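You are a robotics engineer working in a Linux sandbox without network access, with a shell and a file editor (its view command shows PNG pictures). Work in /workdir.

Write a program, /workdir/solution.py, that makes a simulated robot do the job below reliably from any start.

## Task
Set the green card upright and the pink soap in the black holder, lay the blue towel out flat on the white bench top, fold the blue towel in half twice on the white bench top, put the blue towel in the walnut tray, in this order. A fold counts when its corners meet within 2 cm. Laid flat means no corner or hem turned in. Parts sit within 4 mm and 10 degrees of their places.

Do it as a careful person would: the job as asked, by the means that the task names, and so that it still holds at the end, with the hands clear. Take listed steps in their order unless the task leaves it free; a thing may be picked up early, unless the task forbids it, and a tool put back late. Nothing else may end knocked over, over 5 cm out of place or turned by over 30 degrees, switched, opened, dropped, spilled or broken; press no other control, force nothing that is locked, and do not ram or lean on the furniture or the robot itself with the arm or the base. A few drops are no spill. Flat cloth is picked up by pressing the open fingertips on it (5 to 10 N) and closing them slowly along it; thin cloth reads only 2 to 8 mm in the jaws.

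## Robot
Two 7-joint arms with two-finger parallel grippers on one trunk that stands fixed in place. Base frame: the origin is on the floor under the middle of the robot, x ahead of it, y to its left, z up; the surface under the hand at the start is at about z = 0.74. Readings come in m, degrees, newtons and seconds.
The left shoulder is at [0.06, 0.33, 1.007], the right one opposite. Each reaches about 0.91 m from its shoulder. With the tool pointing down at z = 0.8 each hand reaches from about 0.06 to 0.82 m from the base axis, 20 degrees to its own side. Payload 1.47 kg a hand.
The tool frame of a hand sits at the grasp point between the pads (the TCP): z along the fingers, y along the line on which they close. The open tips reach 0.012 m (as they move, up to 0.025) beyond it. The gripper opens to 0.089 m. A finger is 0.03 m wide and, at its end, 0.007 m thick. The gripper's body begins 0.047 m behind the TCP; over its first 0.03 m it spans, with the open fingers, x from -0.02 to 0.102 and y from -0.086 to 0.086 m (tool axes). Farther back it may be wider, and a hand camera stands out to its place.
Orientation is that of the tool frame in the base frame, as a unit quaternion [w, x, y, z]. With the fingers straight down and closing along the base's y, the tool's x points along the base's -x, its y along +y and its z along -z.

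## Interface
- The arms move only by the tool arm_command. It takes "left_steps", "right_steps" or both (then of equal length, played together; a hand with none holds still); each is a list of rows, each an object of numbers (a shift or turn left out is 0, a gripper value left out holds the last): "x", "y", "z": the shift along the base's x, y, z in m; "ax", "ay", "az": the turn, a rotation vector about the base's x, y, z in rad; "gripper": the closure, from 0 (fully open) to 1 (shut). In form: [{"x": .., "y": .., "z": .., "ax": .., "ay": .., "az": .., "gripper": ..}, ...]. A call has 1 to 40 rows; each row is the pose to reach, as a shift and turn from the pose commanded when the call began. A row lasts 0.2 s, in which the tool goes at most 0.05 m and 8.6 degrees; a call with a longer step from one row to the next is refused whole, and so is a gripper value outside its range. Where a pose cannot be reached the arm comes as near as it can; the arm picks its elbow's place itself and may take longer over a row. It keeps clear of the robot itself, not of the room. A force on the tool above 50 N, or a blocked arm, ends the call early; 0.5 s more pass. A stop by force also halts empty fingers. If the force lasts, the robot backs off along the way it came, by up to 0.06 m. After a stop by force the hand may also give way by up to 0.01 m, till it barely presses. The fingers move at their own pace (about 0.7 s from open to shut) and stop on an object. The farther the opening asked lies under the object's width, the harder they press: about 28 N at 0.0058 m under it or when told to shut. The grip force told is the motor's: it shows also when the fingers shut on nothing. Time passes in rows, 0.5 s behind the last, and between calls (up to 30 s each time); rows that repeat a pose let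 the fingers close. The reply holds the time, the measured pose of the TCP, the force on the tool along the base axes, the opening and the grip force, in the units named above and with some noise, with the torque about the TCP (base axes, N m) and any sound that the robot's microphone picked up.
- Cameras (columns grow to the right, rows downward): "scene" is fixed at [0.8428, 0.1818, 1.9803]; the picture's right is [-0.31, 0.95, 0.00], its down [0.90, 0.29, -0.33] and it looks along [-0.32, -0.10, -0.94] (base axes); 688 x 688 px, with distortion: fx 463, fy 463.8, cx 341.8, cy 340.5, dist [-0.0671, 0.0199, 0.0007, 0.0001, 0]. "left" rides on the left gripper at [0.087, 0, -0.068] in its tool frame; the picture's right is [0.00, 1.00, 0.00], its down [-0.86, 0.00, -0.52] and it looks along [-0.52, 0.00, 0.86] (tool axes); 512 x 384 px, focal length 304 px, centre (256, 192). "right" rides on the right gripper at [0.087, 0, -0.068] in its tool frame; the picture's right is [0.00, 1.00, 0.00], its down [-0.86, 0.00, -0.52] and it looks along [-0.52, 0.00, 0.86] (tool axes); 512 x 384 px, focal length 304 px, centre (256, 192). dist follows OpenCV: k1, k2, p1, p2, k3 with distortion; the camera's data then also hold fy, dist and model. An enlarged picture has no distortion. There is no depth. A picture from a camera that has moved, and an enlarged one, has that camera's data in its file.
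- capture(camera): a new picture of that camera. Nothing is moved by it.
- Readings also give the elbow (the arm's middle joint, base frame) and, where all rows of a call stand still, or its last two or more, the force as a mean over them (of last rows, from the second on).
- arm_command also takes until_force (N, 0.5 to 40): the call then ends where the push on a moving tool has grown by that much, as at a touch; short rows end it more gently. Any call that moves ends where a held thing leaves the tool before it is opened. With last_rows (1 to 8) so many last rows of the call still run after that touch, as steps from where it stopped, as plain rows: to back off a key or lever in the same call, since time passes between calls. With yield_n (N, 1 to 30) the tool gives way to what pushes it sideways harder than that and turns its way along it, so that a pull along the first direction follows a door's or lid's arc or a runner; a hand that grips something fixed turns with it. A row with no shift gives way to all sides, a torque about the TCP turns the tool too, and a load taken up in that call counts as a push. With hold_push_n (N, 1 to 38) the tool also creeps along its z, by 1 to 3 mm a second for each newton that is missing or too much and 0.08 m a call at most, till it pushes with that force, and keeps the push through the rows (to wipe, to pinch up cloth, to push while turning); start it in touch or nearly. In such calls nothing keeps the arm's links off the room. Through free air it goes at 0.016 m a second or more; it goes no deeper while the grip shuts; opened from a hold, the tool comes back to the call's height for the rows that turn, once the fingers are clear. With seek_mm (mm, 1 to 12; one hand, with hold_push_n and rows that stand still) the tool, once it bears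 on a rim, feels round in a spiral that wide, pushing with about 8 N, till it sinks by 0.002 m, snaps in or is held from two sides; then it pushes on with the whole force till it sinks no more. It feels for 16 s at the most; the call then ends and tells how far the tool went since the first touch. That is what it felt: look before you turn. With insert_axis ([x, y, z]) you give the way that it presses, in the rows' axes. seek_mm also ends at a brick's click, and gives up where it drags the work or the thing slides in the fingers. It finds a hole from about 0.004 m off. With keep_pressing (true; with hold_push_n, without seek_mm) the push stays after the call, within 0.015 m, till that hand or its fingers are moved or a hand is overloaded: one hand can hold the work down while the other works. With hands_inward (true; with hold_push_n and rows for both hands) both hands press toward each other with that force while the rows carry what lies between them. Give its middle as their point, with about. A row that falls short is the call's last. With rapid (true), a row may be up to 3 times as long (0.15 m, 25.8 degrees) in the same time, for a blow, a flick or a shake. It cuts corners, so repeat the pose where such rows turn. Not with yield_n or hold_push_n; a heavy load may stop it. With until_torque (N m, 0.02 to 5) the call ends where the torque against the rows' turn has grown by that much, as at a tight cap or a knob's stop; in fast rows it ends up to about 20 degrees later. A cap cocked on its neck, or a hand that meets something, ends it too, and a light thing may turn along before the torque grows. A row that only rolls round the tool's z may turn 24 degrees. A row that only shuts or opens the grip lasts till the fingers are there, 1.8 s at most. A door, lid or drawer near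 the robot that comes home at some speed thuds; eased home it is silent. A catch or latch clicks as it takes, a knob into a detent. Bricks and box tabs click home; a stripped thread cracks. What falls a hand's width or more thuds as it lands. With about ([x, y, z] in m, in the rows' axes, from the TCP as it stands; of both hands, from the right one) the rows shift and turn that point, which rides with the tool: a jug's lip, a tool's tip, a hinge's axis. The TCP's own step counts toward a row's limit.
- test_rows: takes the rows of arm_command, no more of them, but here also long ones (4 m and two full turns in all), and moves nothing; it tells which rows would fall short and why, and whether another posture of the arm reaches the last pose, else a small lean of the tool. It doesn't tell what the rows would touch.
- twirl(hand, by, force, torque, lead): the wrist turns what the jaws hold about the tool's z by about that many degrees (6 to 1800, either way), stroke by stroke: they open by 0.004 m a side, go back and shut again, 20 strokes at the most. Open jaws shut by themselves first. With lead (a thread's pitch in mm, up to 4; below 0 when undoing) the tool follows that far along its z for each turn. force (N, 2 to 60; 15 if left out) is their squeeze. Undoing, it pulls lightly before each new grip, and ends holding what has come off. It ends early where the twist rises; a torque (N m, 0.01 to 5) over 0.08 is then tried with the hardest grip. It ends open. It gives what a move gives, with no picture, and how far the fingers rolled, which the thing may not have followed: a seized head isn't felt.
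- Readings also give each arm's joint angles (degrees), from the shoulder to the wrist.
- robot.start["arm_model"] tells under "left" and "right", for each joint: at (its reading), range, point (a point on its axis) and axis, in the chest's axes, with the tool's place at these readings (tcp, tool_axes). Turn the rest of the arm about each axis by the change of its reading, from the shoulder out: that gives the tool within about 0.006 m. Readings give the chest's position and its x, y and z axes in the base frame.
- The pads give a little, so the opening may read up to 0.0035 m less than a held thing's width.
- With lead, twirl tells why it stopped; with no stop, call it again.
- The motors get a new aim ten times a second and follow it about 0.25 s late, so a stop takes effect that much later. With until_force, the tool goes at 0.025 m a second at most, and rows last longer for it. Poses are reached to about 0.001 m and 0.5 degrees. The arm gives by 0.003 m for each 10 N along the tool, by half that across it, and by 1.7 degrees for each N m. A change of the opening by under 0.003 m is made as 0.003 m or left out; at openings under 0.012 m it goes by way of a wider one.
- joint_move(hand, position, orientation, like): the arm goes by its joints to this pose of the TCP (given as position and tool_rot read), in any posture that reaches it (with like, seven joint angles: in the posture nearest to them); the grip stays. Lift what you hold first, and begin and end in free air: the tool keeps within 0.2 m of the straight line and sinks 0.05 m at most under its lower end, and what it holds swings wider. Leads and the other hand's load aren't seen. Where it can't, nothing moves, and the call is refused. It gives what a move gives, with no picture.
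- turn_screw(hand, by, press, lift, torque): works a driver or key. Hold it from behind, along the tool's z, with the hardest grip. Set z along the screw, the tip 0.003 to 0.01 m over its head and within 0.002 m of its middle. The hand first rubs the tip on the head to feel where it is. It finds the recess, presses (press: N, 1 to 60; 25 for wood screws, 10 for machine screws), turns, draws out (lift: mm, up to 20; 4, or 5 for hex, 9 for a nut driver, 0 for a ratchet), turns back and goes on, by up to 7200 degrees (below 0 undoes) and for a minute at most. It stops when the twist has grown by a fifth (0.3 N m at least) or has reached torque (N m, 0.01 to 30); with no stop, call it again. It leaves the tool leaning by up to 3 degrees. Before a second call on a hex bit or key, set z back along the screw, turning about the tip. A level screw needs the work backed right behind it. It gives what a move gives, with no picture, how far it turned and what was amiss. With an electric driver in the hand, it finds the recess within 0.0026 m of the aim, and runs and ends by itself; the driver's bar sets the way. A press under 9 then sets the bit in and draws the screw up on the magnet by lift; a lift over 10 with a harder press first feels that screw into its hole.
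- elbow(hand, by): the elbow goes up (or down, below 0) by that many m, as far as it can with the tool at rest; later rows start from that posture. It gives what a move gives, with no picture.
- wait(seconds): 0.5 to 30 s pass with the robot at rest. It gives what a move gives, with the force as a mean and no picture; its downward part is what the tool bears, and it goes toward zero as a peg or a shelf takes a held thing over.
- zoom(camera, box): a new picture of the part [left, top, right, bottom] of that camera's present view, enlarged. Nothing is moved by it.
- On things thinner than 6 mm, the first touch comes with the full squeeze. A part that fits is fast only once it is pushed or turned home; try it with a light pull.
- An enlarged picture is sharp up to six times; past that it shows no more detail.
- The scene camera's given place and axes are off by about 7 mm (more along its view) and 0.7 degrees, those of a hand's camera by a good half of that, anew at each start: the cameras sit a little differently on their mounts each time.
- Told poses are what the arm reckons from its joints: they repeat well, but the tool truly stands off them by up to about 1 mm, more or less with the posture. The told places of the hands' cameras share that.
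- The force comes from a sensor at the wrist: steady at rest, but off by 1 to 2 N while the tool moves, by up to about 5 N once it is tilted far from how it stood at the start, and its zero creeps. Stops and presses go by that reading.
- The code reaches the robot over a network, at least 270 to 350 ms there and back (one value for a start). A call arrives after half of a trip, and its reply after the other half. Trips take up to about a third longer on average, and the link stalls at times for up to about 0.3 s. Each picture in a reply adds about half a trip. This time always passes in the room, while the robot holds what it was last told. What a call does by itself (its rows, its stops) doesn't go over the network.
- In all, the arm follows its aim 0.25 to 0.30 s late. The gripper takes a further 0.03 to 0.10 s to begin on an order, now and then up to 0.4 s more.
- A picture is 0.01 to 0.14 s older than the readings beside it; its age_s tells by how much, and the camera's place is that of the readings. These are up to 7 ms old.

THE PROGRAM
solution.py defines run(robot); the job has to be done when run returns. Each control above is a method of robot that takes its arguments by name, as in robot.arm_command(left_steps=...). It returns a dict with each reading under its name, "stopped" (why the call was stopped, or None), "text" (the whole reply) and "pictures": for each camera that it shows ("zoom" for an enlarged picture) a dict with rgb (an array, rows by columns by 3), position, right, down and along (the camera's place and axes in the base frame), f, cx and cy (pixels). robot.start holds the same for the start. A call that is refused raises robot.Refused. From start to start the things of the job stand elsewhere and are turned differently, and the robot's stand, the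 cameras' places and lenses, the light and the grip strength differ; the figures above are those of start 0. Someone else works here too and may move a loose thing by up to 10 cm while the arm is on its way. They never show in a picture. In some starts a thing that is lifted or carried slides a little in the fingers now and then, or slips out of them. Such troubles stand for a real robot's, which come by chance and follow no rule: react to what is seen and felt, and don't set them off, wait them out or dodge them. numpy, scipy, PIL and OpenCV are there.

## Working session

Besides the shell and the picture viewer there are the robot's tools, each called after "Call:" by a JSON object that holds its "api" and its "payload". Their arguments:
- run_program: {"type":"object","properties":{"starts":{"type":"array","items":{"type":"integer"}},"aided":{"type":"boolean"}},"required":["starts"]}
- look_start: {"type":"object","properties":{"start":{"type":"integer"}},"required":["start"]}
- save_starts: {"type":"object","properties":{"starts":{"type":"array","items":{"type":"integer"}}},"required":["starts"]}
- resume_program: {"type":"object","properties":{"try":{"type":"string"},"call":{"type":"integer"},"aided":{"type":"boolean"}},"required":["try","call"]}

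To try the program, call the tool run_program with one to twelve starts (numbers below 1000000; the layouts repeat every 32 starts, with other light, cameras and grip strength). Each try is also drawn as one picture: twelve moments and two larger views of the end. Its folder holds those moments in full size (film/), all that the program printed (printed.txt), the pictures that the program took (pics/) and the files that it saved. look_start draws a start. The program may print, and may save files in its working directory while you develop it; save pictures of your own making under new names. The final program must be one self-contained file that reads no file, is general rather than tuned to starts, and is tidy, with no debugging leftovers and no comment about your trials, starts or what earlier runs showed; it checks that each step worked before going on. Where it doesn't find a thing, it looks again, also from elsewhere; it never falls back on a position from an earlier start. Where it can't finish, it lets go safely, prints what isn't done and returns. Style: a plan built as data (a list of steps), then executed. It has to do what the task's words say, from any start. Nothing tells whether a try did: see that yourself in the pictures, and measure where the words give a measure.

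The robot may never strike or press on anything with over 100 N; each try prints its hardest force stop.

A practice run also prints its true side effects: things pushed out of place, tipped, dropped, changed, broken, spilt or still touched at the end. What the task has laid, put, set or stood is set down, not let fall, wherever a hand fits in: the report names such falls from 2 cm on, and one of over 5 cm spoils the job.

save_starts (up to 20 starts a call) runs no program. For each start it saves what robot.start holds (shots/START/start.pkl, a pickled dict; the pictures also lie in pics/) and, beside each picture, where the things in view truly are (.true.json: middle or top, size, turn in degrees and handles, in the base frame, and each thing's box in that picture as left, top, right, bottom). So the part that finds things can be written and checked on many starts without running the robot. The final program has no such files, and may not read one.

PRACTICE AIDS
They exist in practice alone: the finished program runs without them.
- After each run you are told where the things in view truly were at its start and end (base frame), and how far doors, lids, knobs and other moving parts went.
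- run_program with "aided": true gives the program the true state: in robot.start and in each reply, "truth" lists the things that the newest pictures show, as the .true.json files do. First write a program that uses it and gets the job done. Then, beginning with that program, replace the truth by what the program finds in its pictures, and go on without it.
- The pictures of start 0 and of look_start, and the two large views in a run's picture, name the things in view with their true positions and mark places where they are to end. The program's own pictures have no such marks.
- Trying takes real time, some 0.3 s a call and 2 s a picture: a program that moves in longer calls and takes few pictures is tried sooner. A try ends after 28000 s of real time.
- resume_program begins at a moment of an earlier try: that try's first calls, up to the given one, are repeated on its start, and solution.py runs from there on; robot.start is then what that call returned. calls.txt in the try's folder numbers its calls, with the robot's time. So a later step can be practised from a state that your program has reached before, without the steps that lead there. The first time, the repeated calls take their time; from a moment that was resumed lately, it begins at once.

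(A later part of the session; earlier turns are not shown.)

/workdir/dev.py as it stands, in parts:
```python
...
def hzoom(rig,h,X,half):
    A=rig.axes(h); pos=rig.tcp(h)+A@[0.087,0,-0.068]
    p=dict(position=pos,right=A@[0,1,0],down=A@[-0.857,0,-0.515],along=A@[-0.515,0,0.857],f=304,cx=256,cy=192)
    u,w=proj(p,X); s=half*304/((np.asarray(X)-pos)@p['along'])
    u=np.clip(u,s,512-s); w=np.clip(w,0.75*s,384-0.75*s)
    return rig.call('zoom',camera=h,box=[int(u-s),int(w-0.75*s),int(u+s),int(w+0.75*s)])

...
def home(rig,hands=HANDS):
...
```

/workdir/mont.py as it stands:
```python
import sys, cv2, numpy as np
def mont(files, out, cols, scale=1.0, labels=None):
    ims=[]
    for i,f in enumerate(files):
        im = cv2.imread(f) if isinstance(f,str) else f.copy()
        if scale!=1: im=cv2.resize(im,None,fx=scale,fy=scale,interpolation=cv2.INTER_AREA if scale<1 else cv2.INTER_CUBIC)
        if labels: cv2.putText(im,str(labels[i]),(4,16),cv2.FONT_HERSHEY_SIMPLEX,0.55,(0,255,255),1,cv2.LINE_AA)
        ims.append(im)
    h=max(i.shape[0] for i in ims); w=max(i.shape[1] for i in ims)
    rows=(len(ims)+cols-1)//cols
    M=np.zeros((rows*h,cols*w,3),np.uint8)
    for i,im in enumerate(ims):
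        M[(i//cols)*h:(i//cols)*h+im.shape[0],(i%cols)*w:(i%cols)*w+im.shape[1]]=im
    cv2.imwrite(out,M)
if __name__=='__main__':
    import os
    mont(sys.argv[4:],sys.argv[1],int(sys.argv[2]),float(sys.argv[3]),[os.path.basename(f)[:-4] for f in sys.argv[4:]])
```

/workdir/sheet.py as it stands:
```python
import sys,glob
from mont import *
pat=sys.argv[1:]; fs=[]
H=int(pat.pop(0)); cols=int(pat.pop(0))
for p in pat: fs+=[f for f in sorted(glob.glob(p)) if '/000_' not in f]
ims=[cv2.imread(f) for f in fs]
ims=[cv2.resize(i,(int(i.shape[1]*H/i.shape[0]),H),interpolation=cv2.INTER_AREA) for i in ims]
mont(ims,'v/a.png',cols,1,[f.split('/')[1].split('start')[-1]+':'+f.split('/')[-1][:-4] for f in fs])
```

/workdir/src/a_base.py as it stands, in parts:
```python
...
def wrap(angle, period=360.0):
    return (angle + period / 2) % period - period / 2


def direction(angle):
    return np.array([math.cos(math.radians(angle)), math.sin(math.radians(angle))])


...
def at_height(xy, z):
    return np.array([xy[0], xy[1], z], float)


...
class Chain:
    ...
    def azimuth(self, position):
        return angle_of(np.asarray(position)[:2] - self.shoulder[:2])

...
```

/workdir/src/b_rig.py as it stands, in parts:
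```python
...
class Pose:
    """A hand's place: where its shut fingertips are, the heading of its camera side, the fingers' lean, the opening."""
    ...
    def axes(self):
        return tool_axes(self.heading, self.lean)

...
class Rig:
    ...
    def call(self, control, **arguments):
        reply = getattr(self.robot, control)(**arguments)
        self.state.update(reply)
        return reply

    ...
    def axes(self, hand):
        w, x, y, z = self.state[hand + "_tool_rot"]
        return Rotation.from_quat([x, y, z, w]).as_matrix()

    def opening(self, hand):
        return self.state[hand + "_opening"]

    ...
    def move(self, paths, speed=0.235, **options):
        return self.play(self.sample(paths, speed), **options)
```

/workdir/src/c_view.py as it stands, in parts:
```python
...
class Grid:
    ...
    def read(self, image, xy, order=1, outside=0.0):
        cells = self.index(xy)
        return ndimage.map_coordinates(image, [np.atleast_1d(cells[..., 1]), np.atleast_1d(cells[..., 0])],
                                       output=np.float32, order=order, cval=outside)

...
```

Call:
{"api": "run_program", "payload": {"starts": [20,26,22], "aided": true}}

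```text
start 20: the program ran to its end; ended at 74 s after 22 calls; force stops 0; side effects: gt towel is still touched; picture: runs/040_start20/film.png
truly, at the start (base frame, m): black holder middle [0.561, 0.403, 0.755], turned -7.0 degrees; green card middle [0.711, 0.18, 0.783], turned -61.0 degrees; pink soap middle [0.618, 0.18, 0.749], turned 106.0 degrees; blue towel middle [0.609, -0.021, 0.759], its own corners [[0.548, -0.031, 0.743], [0.651, -0.124, 0.743], [0.712, 0.13, 0.744], [0.472, 0.008, 0.743]], 34% lying open; white bench top top [0.729, -0.1, 0.74], turned -90.0 degrees; tray top [0.643, -0.368, 0.745], turned -74.0 degrees; cream card middle [0.747, 0.201, 0.783], turned -61.0 degrees; oak card rack middle [0.747, 0.201, 0.751], turned -61.0 degrees; red card middle [0.784, 0.221, 0.783], turned -61.0 degrees; walnut tray middle [0.643, -0.368, 0.752], turned -74.0 degrees
truly, at the end (base frame, m): black holder middle [0.561, 0.403, 0.755], turned -7.0 degrees; green card middle [0.711, 0.18, 0.783], turned -61.0 degrees; pink soap middle [0.618, 0.18, 0.749], turned 106.0 degrees; blue towel middle [0.511, -0.001, 0.752], its own corners [[0.702, 0.086, 0.743], [0.664, -0.089, 0.753], [0.323, -0.044, 0.792], [0.55, 0.026, 0.761]], 39% lying open; white bench top top [0.729, -0.1, 0.74], turned -90.0 degrees; tray top [0.643, -0.368, 0.745], turned -74.0 degrees

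start 26: the program ran to its end; ended at 73 s after 22 calls; force stops 0; side effects: gt towel is still touched; picture: runs/040_start26/film.png
truly, at the start (base frame, m): black holder middle [0.272, 0.344, 0.755], turned -125.0 degrees; green card middle [0.482, 0.345, 0.783], turned -84.0 degrees; pink soap middle [0.355, 0.216, 0.749], turned 73.0 degrees; blue towel middle [0.373, 0.06, 0.76], its own corners [[0.299, 0.037, 0.743], [0.429, -0.033, 0.743], [0.457, 0.213, 0.743], [0.255, 0.036, 0.776]], 29% lying open; white bench top top [0.529, 0.0, 0.74], turned -90.0 degrees; tray top [0.425, -0.247, 0.745], turned -89.0 degrees; cream card middle [0.524, 0.349, 0.783], turned -84.0 degrees; red card middle [0.565, 0.354, 0.783], turned -84.0 degrees; oak card rack middle [0.524, 0.349, 0.751], turned -84.0 degrees; walnut tray middle [0.425, -0.247, 0.752], turned -89.0 degrees
truly, at the end (base frame, m): black holder middle [0.272, 0.344, 0.755], turned -125.0 degrees; green card middle [0.482, 0.345, 0.783], turned -84.0 degrees; pink soap middle [0.355, 0.216, 0.749], turned 73.0 degrees; blue towel middle [0.343, 0.089, 0.753], its own corners [[0.519, 0.099, 0.743], [0.517, 0.154, 0.768], [0.124, 0.039, 0.788], [0.343, 0.103, 0.75]], 39% lying open; white bench top top [0.529, 0.0, 0.74], turned -90.0 degrees; tray top [0.425, -0.247, 0.745], turned -89.0 degrees; walnut tray middle [0.425, -0.247, 0.752], turned -89.0 degrees

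start 22: the program ran to its end; ended at 72 s after 22 calls; force stops 0; side effects: gt towel is still touched; picture: runs/040_start22/film.png
truly, at the start (base frame, m): black holder middle [0.385, 0.413, 0.755], turned 68.0 degrees; green card middle [0.526, 0.255, 0.783], turned -102.0 degrees; pink soap middle [0.335, 0.137, 0.749], turned -36.0 degrees; blue towel middle [0.483, -0.024, 0.76], its own corners [[0.405, -0.02, 0.743], [0.497, -0.136, 0.743], [0.624, 0.091, 0.744], [0.389, -0.034, 0.769]], 31% lying open; white bench top top [0.579, -0.05, 0.74], turned -90.0 degrees; tray top [0.501, -0.422, 0.745], turned -62.0 degrees; cream card middle [0.567, 0.246, 0.783], turned -102.0 degrees; red card middle [0.608, 0.237, 0.783], turned -102.0 degrees; oak card rack middle [0.567, 0.246, 0.751], turned -102.0 degrees; walnut tray middle [0.501, -0.422, 0.752], turned -62.0 degrees; box of nitrile gloves middle [0.829, 0.49, 0.773], turned -86.0 degrees
truly, at the end (base frame, m): black holder middle [0.385, 0.413, 0.755], turned 68.0 degrees; green card middle [0.526, 0.255, 0.783], turned -102.0 degrees; pink soap middle [0.335, 0.137, 0.749], turned -36.0 degrees; blue towel middle [0.398, 0.031, 0.752], its own corners [[0.644, 0.131, 0.755], [0.494, -0.098, 0.743], [0.174, -0.048, 0.789], [0.419, -0.059, 0.743]], 48% lying open; white bench top top [0.579, -0.05, 0.74], turned -90.0 degrees; tray top [0.501, -0.422, 0.745], turned -62.0 degrees; walnut tray middle [0.501, -0.422, 0.752], turned -62.0 degrees
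```

```bash
cd /workdir; cat runs/040_start22/log.txt | sed 's/ r: p.*//' | cut -c1-150; grep home runs/040_start2[06]/log.txt; python3 sheet.py 380 5 'runs/040*/pics/*zoom.png'
```

```text
home left 3.9 [-38.9 -34.2   0.3 138.1   0.3  76.1  -0.6] None
home right 7.7 [-38.9 -34.    0.4 138.    0.2  76.2  -0.4] None
  corners [[0.405, -0.02, 0.743], [0.497, -0.136, 0.743], [0.624, 0.091, 0.744], [0.389, -0.034, 0.769]] open 0.31 top 0.802 edges [0.148 0.26  0.267 
[18.0 rt25] pinched  l: p=[0.602 0.07  0.744] F=[-0.6 -0.6  6.7] o=0.0045
[27.6 rt57] up  l: p=[ 0.655 -0.023  1.29 ] F=[ 0.6 -0.2 -1.9] o=0.0036
[ -11.5   32.4   76.9   56.1  -47.6   69.7 -130.8]
[32.5 rt71] laid  l: p=[ 0.173 -0.024  0.78 ] F=[ 0.   0.  -0.1] o=0.0036
[-21.   17.8  90.5 147.3 -30.8  37.  -85.2]
  corners [[0.67, 0.077, 0.743], [0.44, -0.052, 0.743], [0.146, -0.024, 0.792], [0.328, -0.101, 0.743]] open 0.46 top 0.792 edges [0.264 0.299 0.204 0
[44.5 rt109] up  l: p=[ 0.654 -0.024  1.289] F=[ 0.2 -0.6 -2.2] o=0.0036
[  5.3  19.3  36.8  59.  -17.   61.2 128.1]
[49.4 rt123] laid  l: p=[ 0.173 -0.024  0.781] F=[ 0.2  0.2 -0.1] o=0.0036
[ 17.6  -1.7  55.  148.7   2.8  32.2 160.2]
  corners [[0.643, -0.174, 0.745], [0.552, 0.015, 0.743], [0.173, 0.002, 0.79], [0.37, 0.021, 0.749]] open 0.5 top 0.79 edges [0.21  0.382 0.202 0.336
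[56.0 rt144] up  l: p=[ 0.655 -0.024  1.29 ] F=[ 0.2 -0.2 -1.5] o=0.0036
[ -1.3  21.9  48.6  58.2 -24.7  62.5  41.1]
[60.8 rt160] laid  l: p=[ 0.174 -0.024  0.779] F=[-0.3  0.   0.1] o=0.0031
[ -0.3  -2.2  72.9 148.9   4.3  31.7  68.8]
  corners [[0.562, -0.034, 0.747], [0.49, 0.066, 0.743], [0.198, -0.024, 0.789], [0.281, 0.021, 0.742]] open 0.44 top 0.789 edges [0.123 0.309 0.105 0
[67.2 rt183] up  l: p=[ 0.654 -0.025  1.29 ] F=[ 0.5 -0.2 -1.6] o=0.0036
[ -7.   26.   61.5  57.  -33.9  65.3 -45.3]
[71.8 rt198] laid  l: p=[ 0.174 -0.023  0.781] F=[ 0.1 -0.2  0. ] o=0.0031
[-14.1 -17.2  89.1 147.4  29.1  36.7 -39.2]
  corners [[0.644, 0.131, 0.755], [0.494, -0.098, 0.743], [0.174, -0.048, 0.789], [0.419, -0.059, 0.743]] open 0.48 top 0.791 edges [0.274 0.327 0.25 
runs/040_start20/log.txt:home left 3.8 [-38.7 -34.1   0.4 138.    0.   76.3  -0.4] None
runs/040_start20/log.txt:home right 7.6 [-39.1 -34.1   0.7 138.    0.2  76.2  -0.6] None
runs/040_start26/log.txt:home left 3.7 [-38.6 -34.    0.2 137.9   0.1  76.2  -0.6] None
runs/040_start26/log.txt:home right 7.5 [-38.7 -34.4   0.1 138.2   0.2  76.   -0.7] None
```

View /workdir/v/a.png

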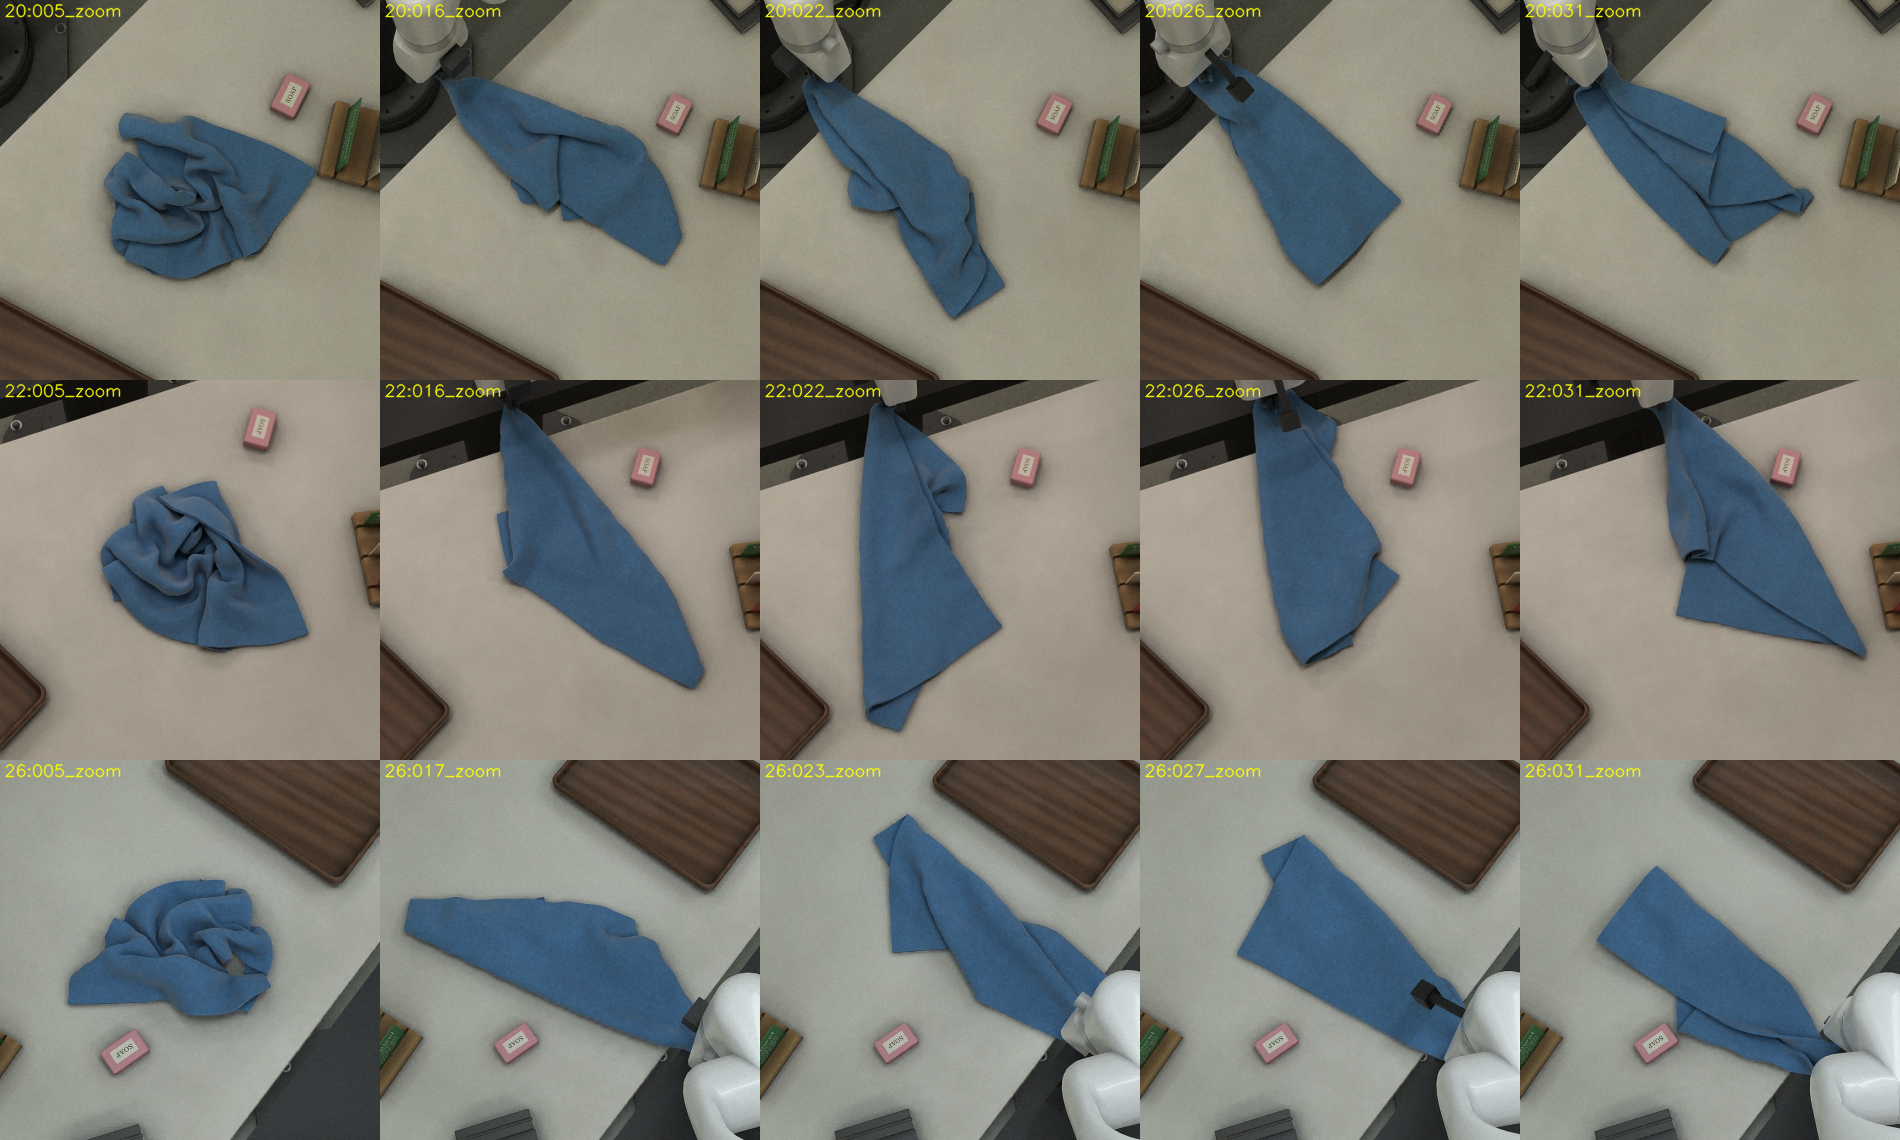

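```bash
cd /workdir && ls runs/004_start0/pics/*.png | tr '\n' ' '; python3 sheet.py 384 3 runs/004_start0/pics/00[12679]_*.png runs/004_start0/pics/01[135]_*.png; cat runs/004_start0/pics/007_*.json
```

```text
runs/004_start0/pics/000_left.png runs/004_start0/pics/000_right.png runs/004_start0/pics/000_scene.png runs/004_start0/pics/001_zoom.png runs/004_start0/pics/002_zoom.png runs/004_start0/pics/003_zoom.png runs/004_start0/pics/006_left.png runs/004_start0/pics/007_zoom.png runs/004_start0/pics/009_left.png runs/004_start0/pics/011_zoom.png runs/004_start0/pics/013_left.png runs/004_start0/pics/015_left.png runs/004_start0/pics/019_right.png {"position": [0.4691, 0.2921, 0.9279], "right": [-0.7539, 0.657, -0.005], "down": [0.5608, 0.6475, 0.5161], "along": [0.3423, 0.3863, -0.8565], "f": 608.3, "cx": 256.0, "cy": 264.0, "age_s": 0.032}
```

View /workdir/v/a.png

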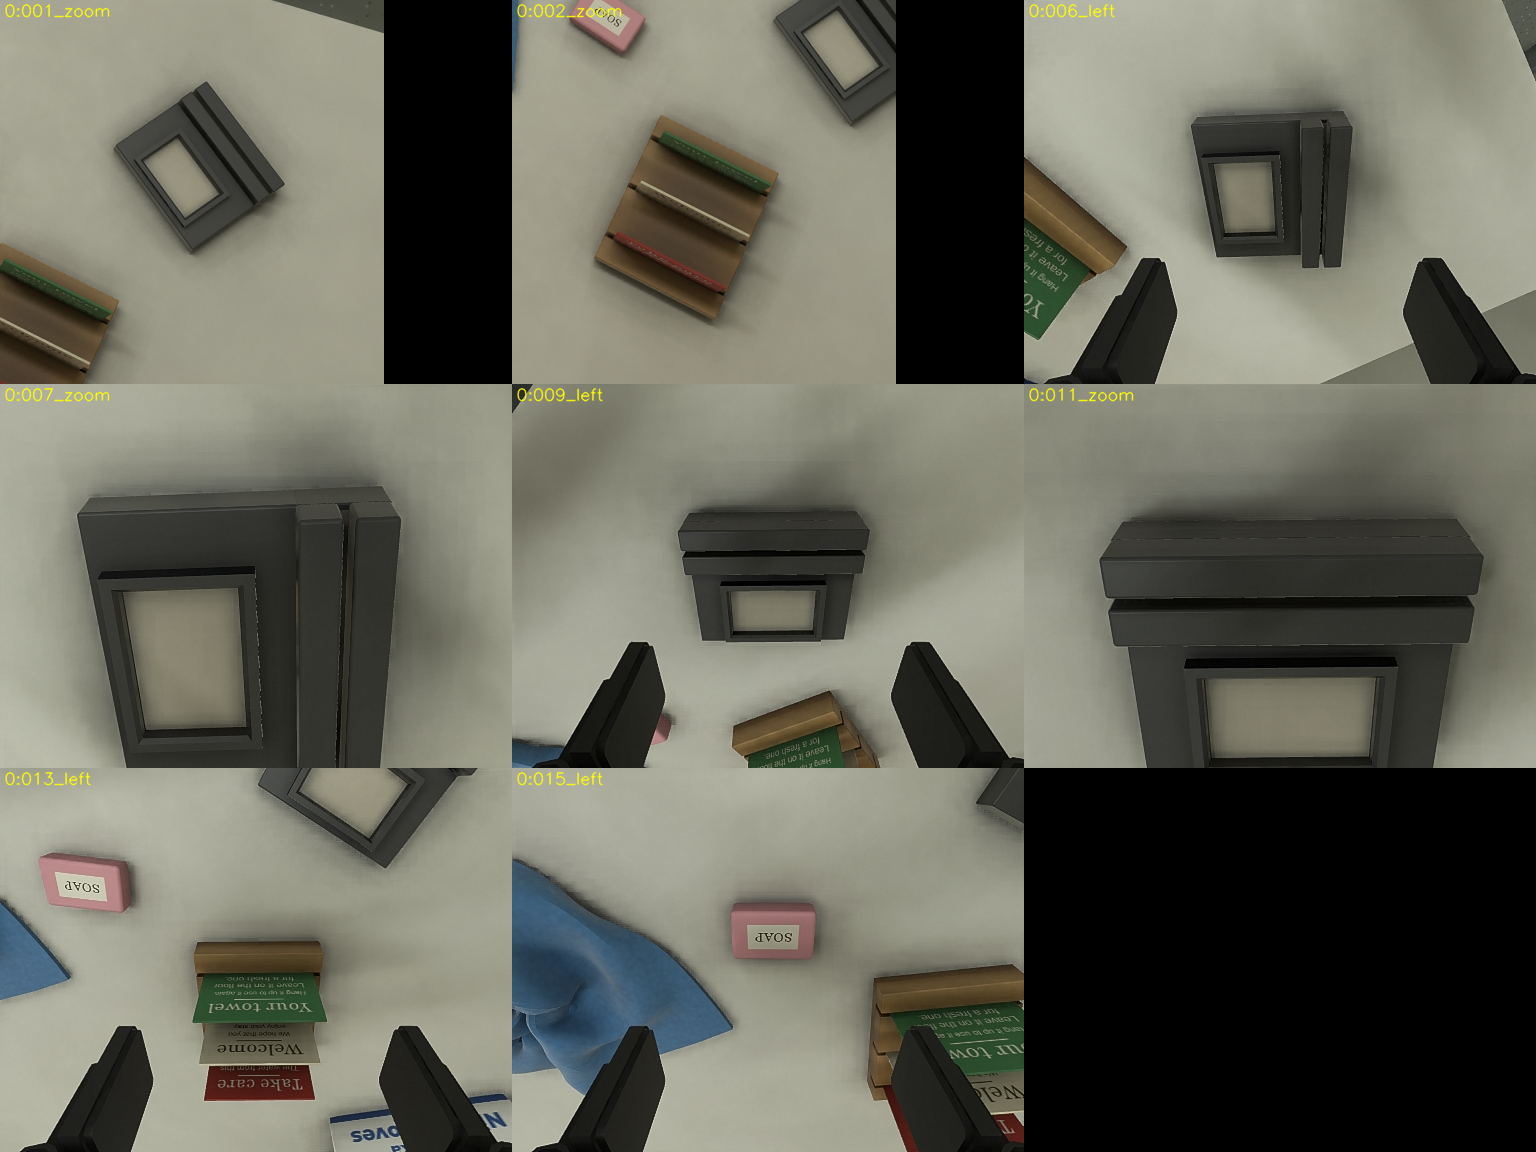

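```bash
cd /workdir && cat > solution.py <<'EOF'
exec(open('/workdir/dev.py').read())
import pickle
def run(robot):
    rig=Rig(robot); T={t['name']:t for t in robot.start['truth']}
    home(rig); out=[]
    def snap(tag,h,X,half):
        out.append((tag,h,rig.tcp(h),rig.axes(h),rig.opening(h),rig.call('capture',camera=h)['pictures'][h],hzoom(rig,h,X,half)['pictures']['zoom']))
    h='left'
    for name,hds,z in (('black holder',(0,90,180,270),0.86),('green card',(0,180,90),0.87),('pink soap',(0,90),0.85)):
        c=np.array(T[name]['centre']); y=T[name]['yaw']
        L=sorted([y+a for a in hds],key=lambda a:wrap(a-rig.chain[h].azimuth(c)))
        for hd in L:
            rig.move({h:[Pose(at_height(c[:2]-direction(hd)*(-0.02),z),hd,opening=0.089)]}); snap(name,h,c,0.095)
    pickle.dump((T,out),open('views.pkl','wb'))
EOF
```

```text
(no output)
```

Call:
{"api": "run_program", "payload": {"starts": [2,19,25], "aided": true}}

```text
start 2: the program ran to its end; ended at 57 s after 31 calls; force stops 0; side effects: none; picture: runs/041_start2/film.png
truly, at the start (base frame, m): black holder middle [0.267, 0.375, 0.755], turned 178.0 degrees; green card middle [0.566, 0.242, 0.783], turned -87.0 degrees; pink soap middle [0.379, 0.397, 0.749], turned -124.0 degrees; blue towel middle [0.366, 0.051, 0.763], its own corners [[0.279, -0.007, 0.743], [0.441, -0.019, 0.743], [0.366, 0.184, 0.743], [0.297, -0.022, 0.766]], 27% lying open; white bench top top [0.529, 0.0, 0.74], turned -90.0 degrees; tray top [0.427, -0.377, 0.745], turned -92.0 degrees; cream card middle [0.608, 0.244, 0.783], turned -87.0 degrees; red card middle [0.65, 0.246, 0.783], turned -87.0 degrees; oak card rack middle [0.608, 0.244, 0.751], turned -87.0 degrees
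truly, at the end (base frame, m): black holder middle [0.267, 0.375, 0.755], turned 178.0 degrees; green card middle [0.566, 0.242, 0.783], turned -87.0 degrees; pink soap middle [0.379, 0.397, 0.749], turned -124.0 degrees; blue towel middle [0.366, 0.051, 0.763], its own corners [[0.279, -0.007, 0.743], [0.441, -0.019, 0.743], [0.366, 0.184, 0.743], [0.297, -0.022, 0.766]], 27% lying open; white bench top top [0.529, 0.0, 0.74], turned -90.0 degrees; tray top [0.427, -0.377, 0.745], turned -92.0 degrees; cream card middle [0.608, 0.244, 0.783], turned -87.0 degrees; oak card rack middle [0.608, 0.244, 0.751], turned -87.0 degrees; red card middle [0.65, 0.246, 0.783], turned -87.0 degrees; walnut tray middle [0.427, -0.377, 0.752], turned -92.0 degrees

start 19: the program ran to its end; ended at 57 s after 32 calls; force stops 0; side effects: none; picture: runs/041_start19/film.png
truly, at the start (base frame, m): black holder middle [0.349, 0.172, 0.755], turned 97.0 degrees; green card middle [0.537, 0.246, 0.783], turned -70.0 degrees; pink soap middle [0.294, 0.28, 0.749], turned -130.0 degrees; blue towel middle [0.483, -0.047, 0.759], its own corners [[0.4, -0.048, 0.743], [0.506, -0.157, 0.743], [0.606, 0.088, 0.744], [0.353, -0.033, 0.76]], 34% lying open; white bench top top [0.529, -0.1, 0.74], turned -90.0 degrees; tray top [0.5, -0.456, 0.745], turned -65.0 degrees; cream card middle [0.577, 0.26, 0.783], turned -70.0 degrees; red card middle [0.616, 0.275, 0.783], turned -70.0 degrees; oak card rack middle [0.577, 0.26, 0.751], turned -70.0 degrees; walnut tray middle [0.5, -0.456, 0.752], turned -65.0 degrees
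truly, at the end (base frame, m): black holder middle [0.349, 0.172, 0.755], turned 97.0 degrees; green card middle [0.537, 0.246, 0.783], turned -70.0 degrees; pink soap middle [0.294, 0.28, 0.749], turned -130.0 degrees; blue towel middle [0.483, -0.047, 0.759], its own corners [[0.4, -0.048, 0.743], [0.506, -0.157, 0.743], [0.606, 0.088, 0.744], [0.353, -0.033, 0.76]], 34% lying open; white bench top top [0.529, -0.1, 0.74], turned -90.0 degrees; tray top [0.5, -0.456, 0.745], turned -65.0 degrees; cream card middle [0.577, 0.26, 0.783], turned -70.0 degrees; oak card rack middle [0.577, 0.26, 0.751], turned -70.0 degrees; red card middle [0.616, 0.275, 0.783], turned -70.0 degrees; walnut tray middle [0.5, -0.456, 0.752], turned -65.0 degrees

start 25: the program ran to its end; ended at 62 s after 32 calls; force stops 0; side effects: none; picture: runs/041_start25/film.png
truly, at the start (base frame, m): black holder middle [0.454, 0.364, 0.755], turned 7.0 degrees; green card middle [0.608, 0.286, 0.783], turned -75.0 degrees; pink soap middle [0.418, 0.2, 0.749], turned -164.0 degrees; blue towel middle [0.457, 0.03, 0.761], its own corners [[0.387, 0.034, 0.743], [0.47, -0.077, 0.743], [0.591, 0.126, 0.743], [0.344, 0.035, 0.766]], 28% lying open; white bench top top [0.629, 0.0, 0.74], turned -90.0 degrees; tray top [0.563, -0.332, 0.745], turned -75.0 degrees; cream card middle [0.649, 0.297, 0.783], turned -75.0 degrees; oak card rack middle [0.649, 0.297, 0.751], turned -75.0 degrees; red card middle [0.689, 0.308, 0.783], turned -75.0 degrees; walnut tray middle [0.563, -0.332, 0.752], turned -75.0 degrees
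truly, at the end (base frame, m): black holder middle [0.454, 0.364, 0.755], turned 7.0 degrees; green card middle [0.608, 0.286, 0.783], turned -75.0 degrees; pink soap middle [0.418, 0.2, 0.749], turned -164.0 degrees; blue towel middle [0.457, 0.03, 0.761], its own corners [[0.387, 0.034, 0.743], [0.47, -0.077, 0.743], [0.591, 0.126, 0.743], [0.344, 0.035, 0.766]], 28% lying open; white bench top top [0.629, 0.0, 0.74], turned -90.0 degrees; tray top [0.563, -0.332, 0.745], turned -75.0 degrees; cream card middle [0.649, 0.297, 0.783], turned -75.0 degrees; oak card rack middle [0.649, 0.297, 0.751], turned -75.0 degrees; red card middle [0.689, 0.308, 0.783], turned -75.0 degrees; walnut tray middle [0.563, -0.332, 0.752], turned -75.0 degrees
```

```bash
cd /workdir && python3 sheet.py 384 3 'runs/041_start19/pics/*zoom.png'
```

```text
(no output)
```

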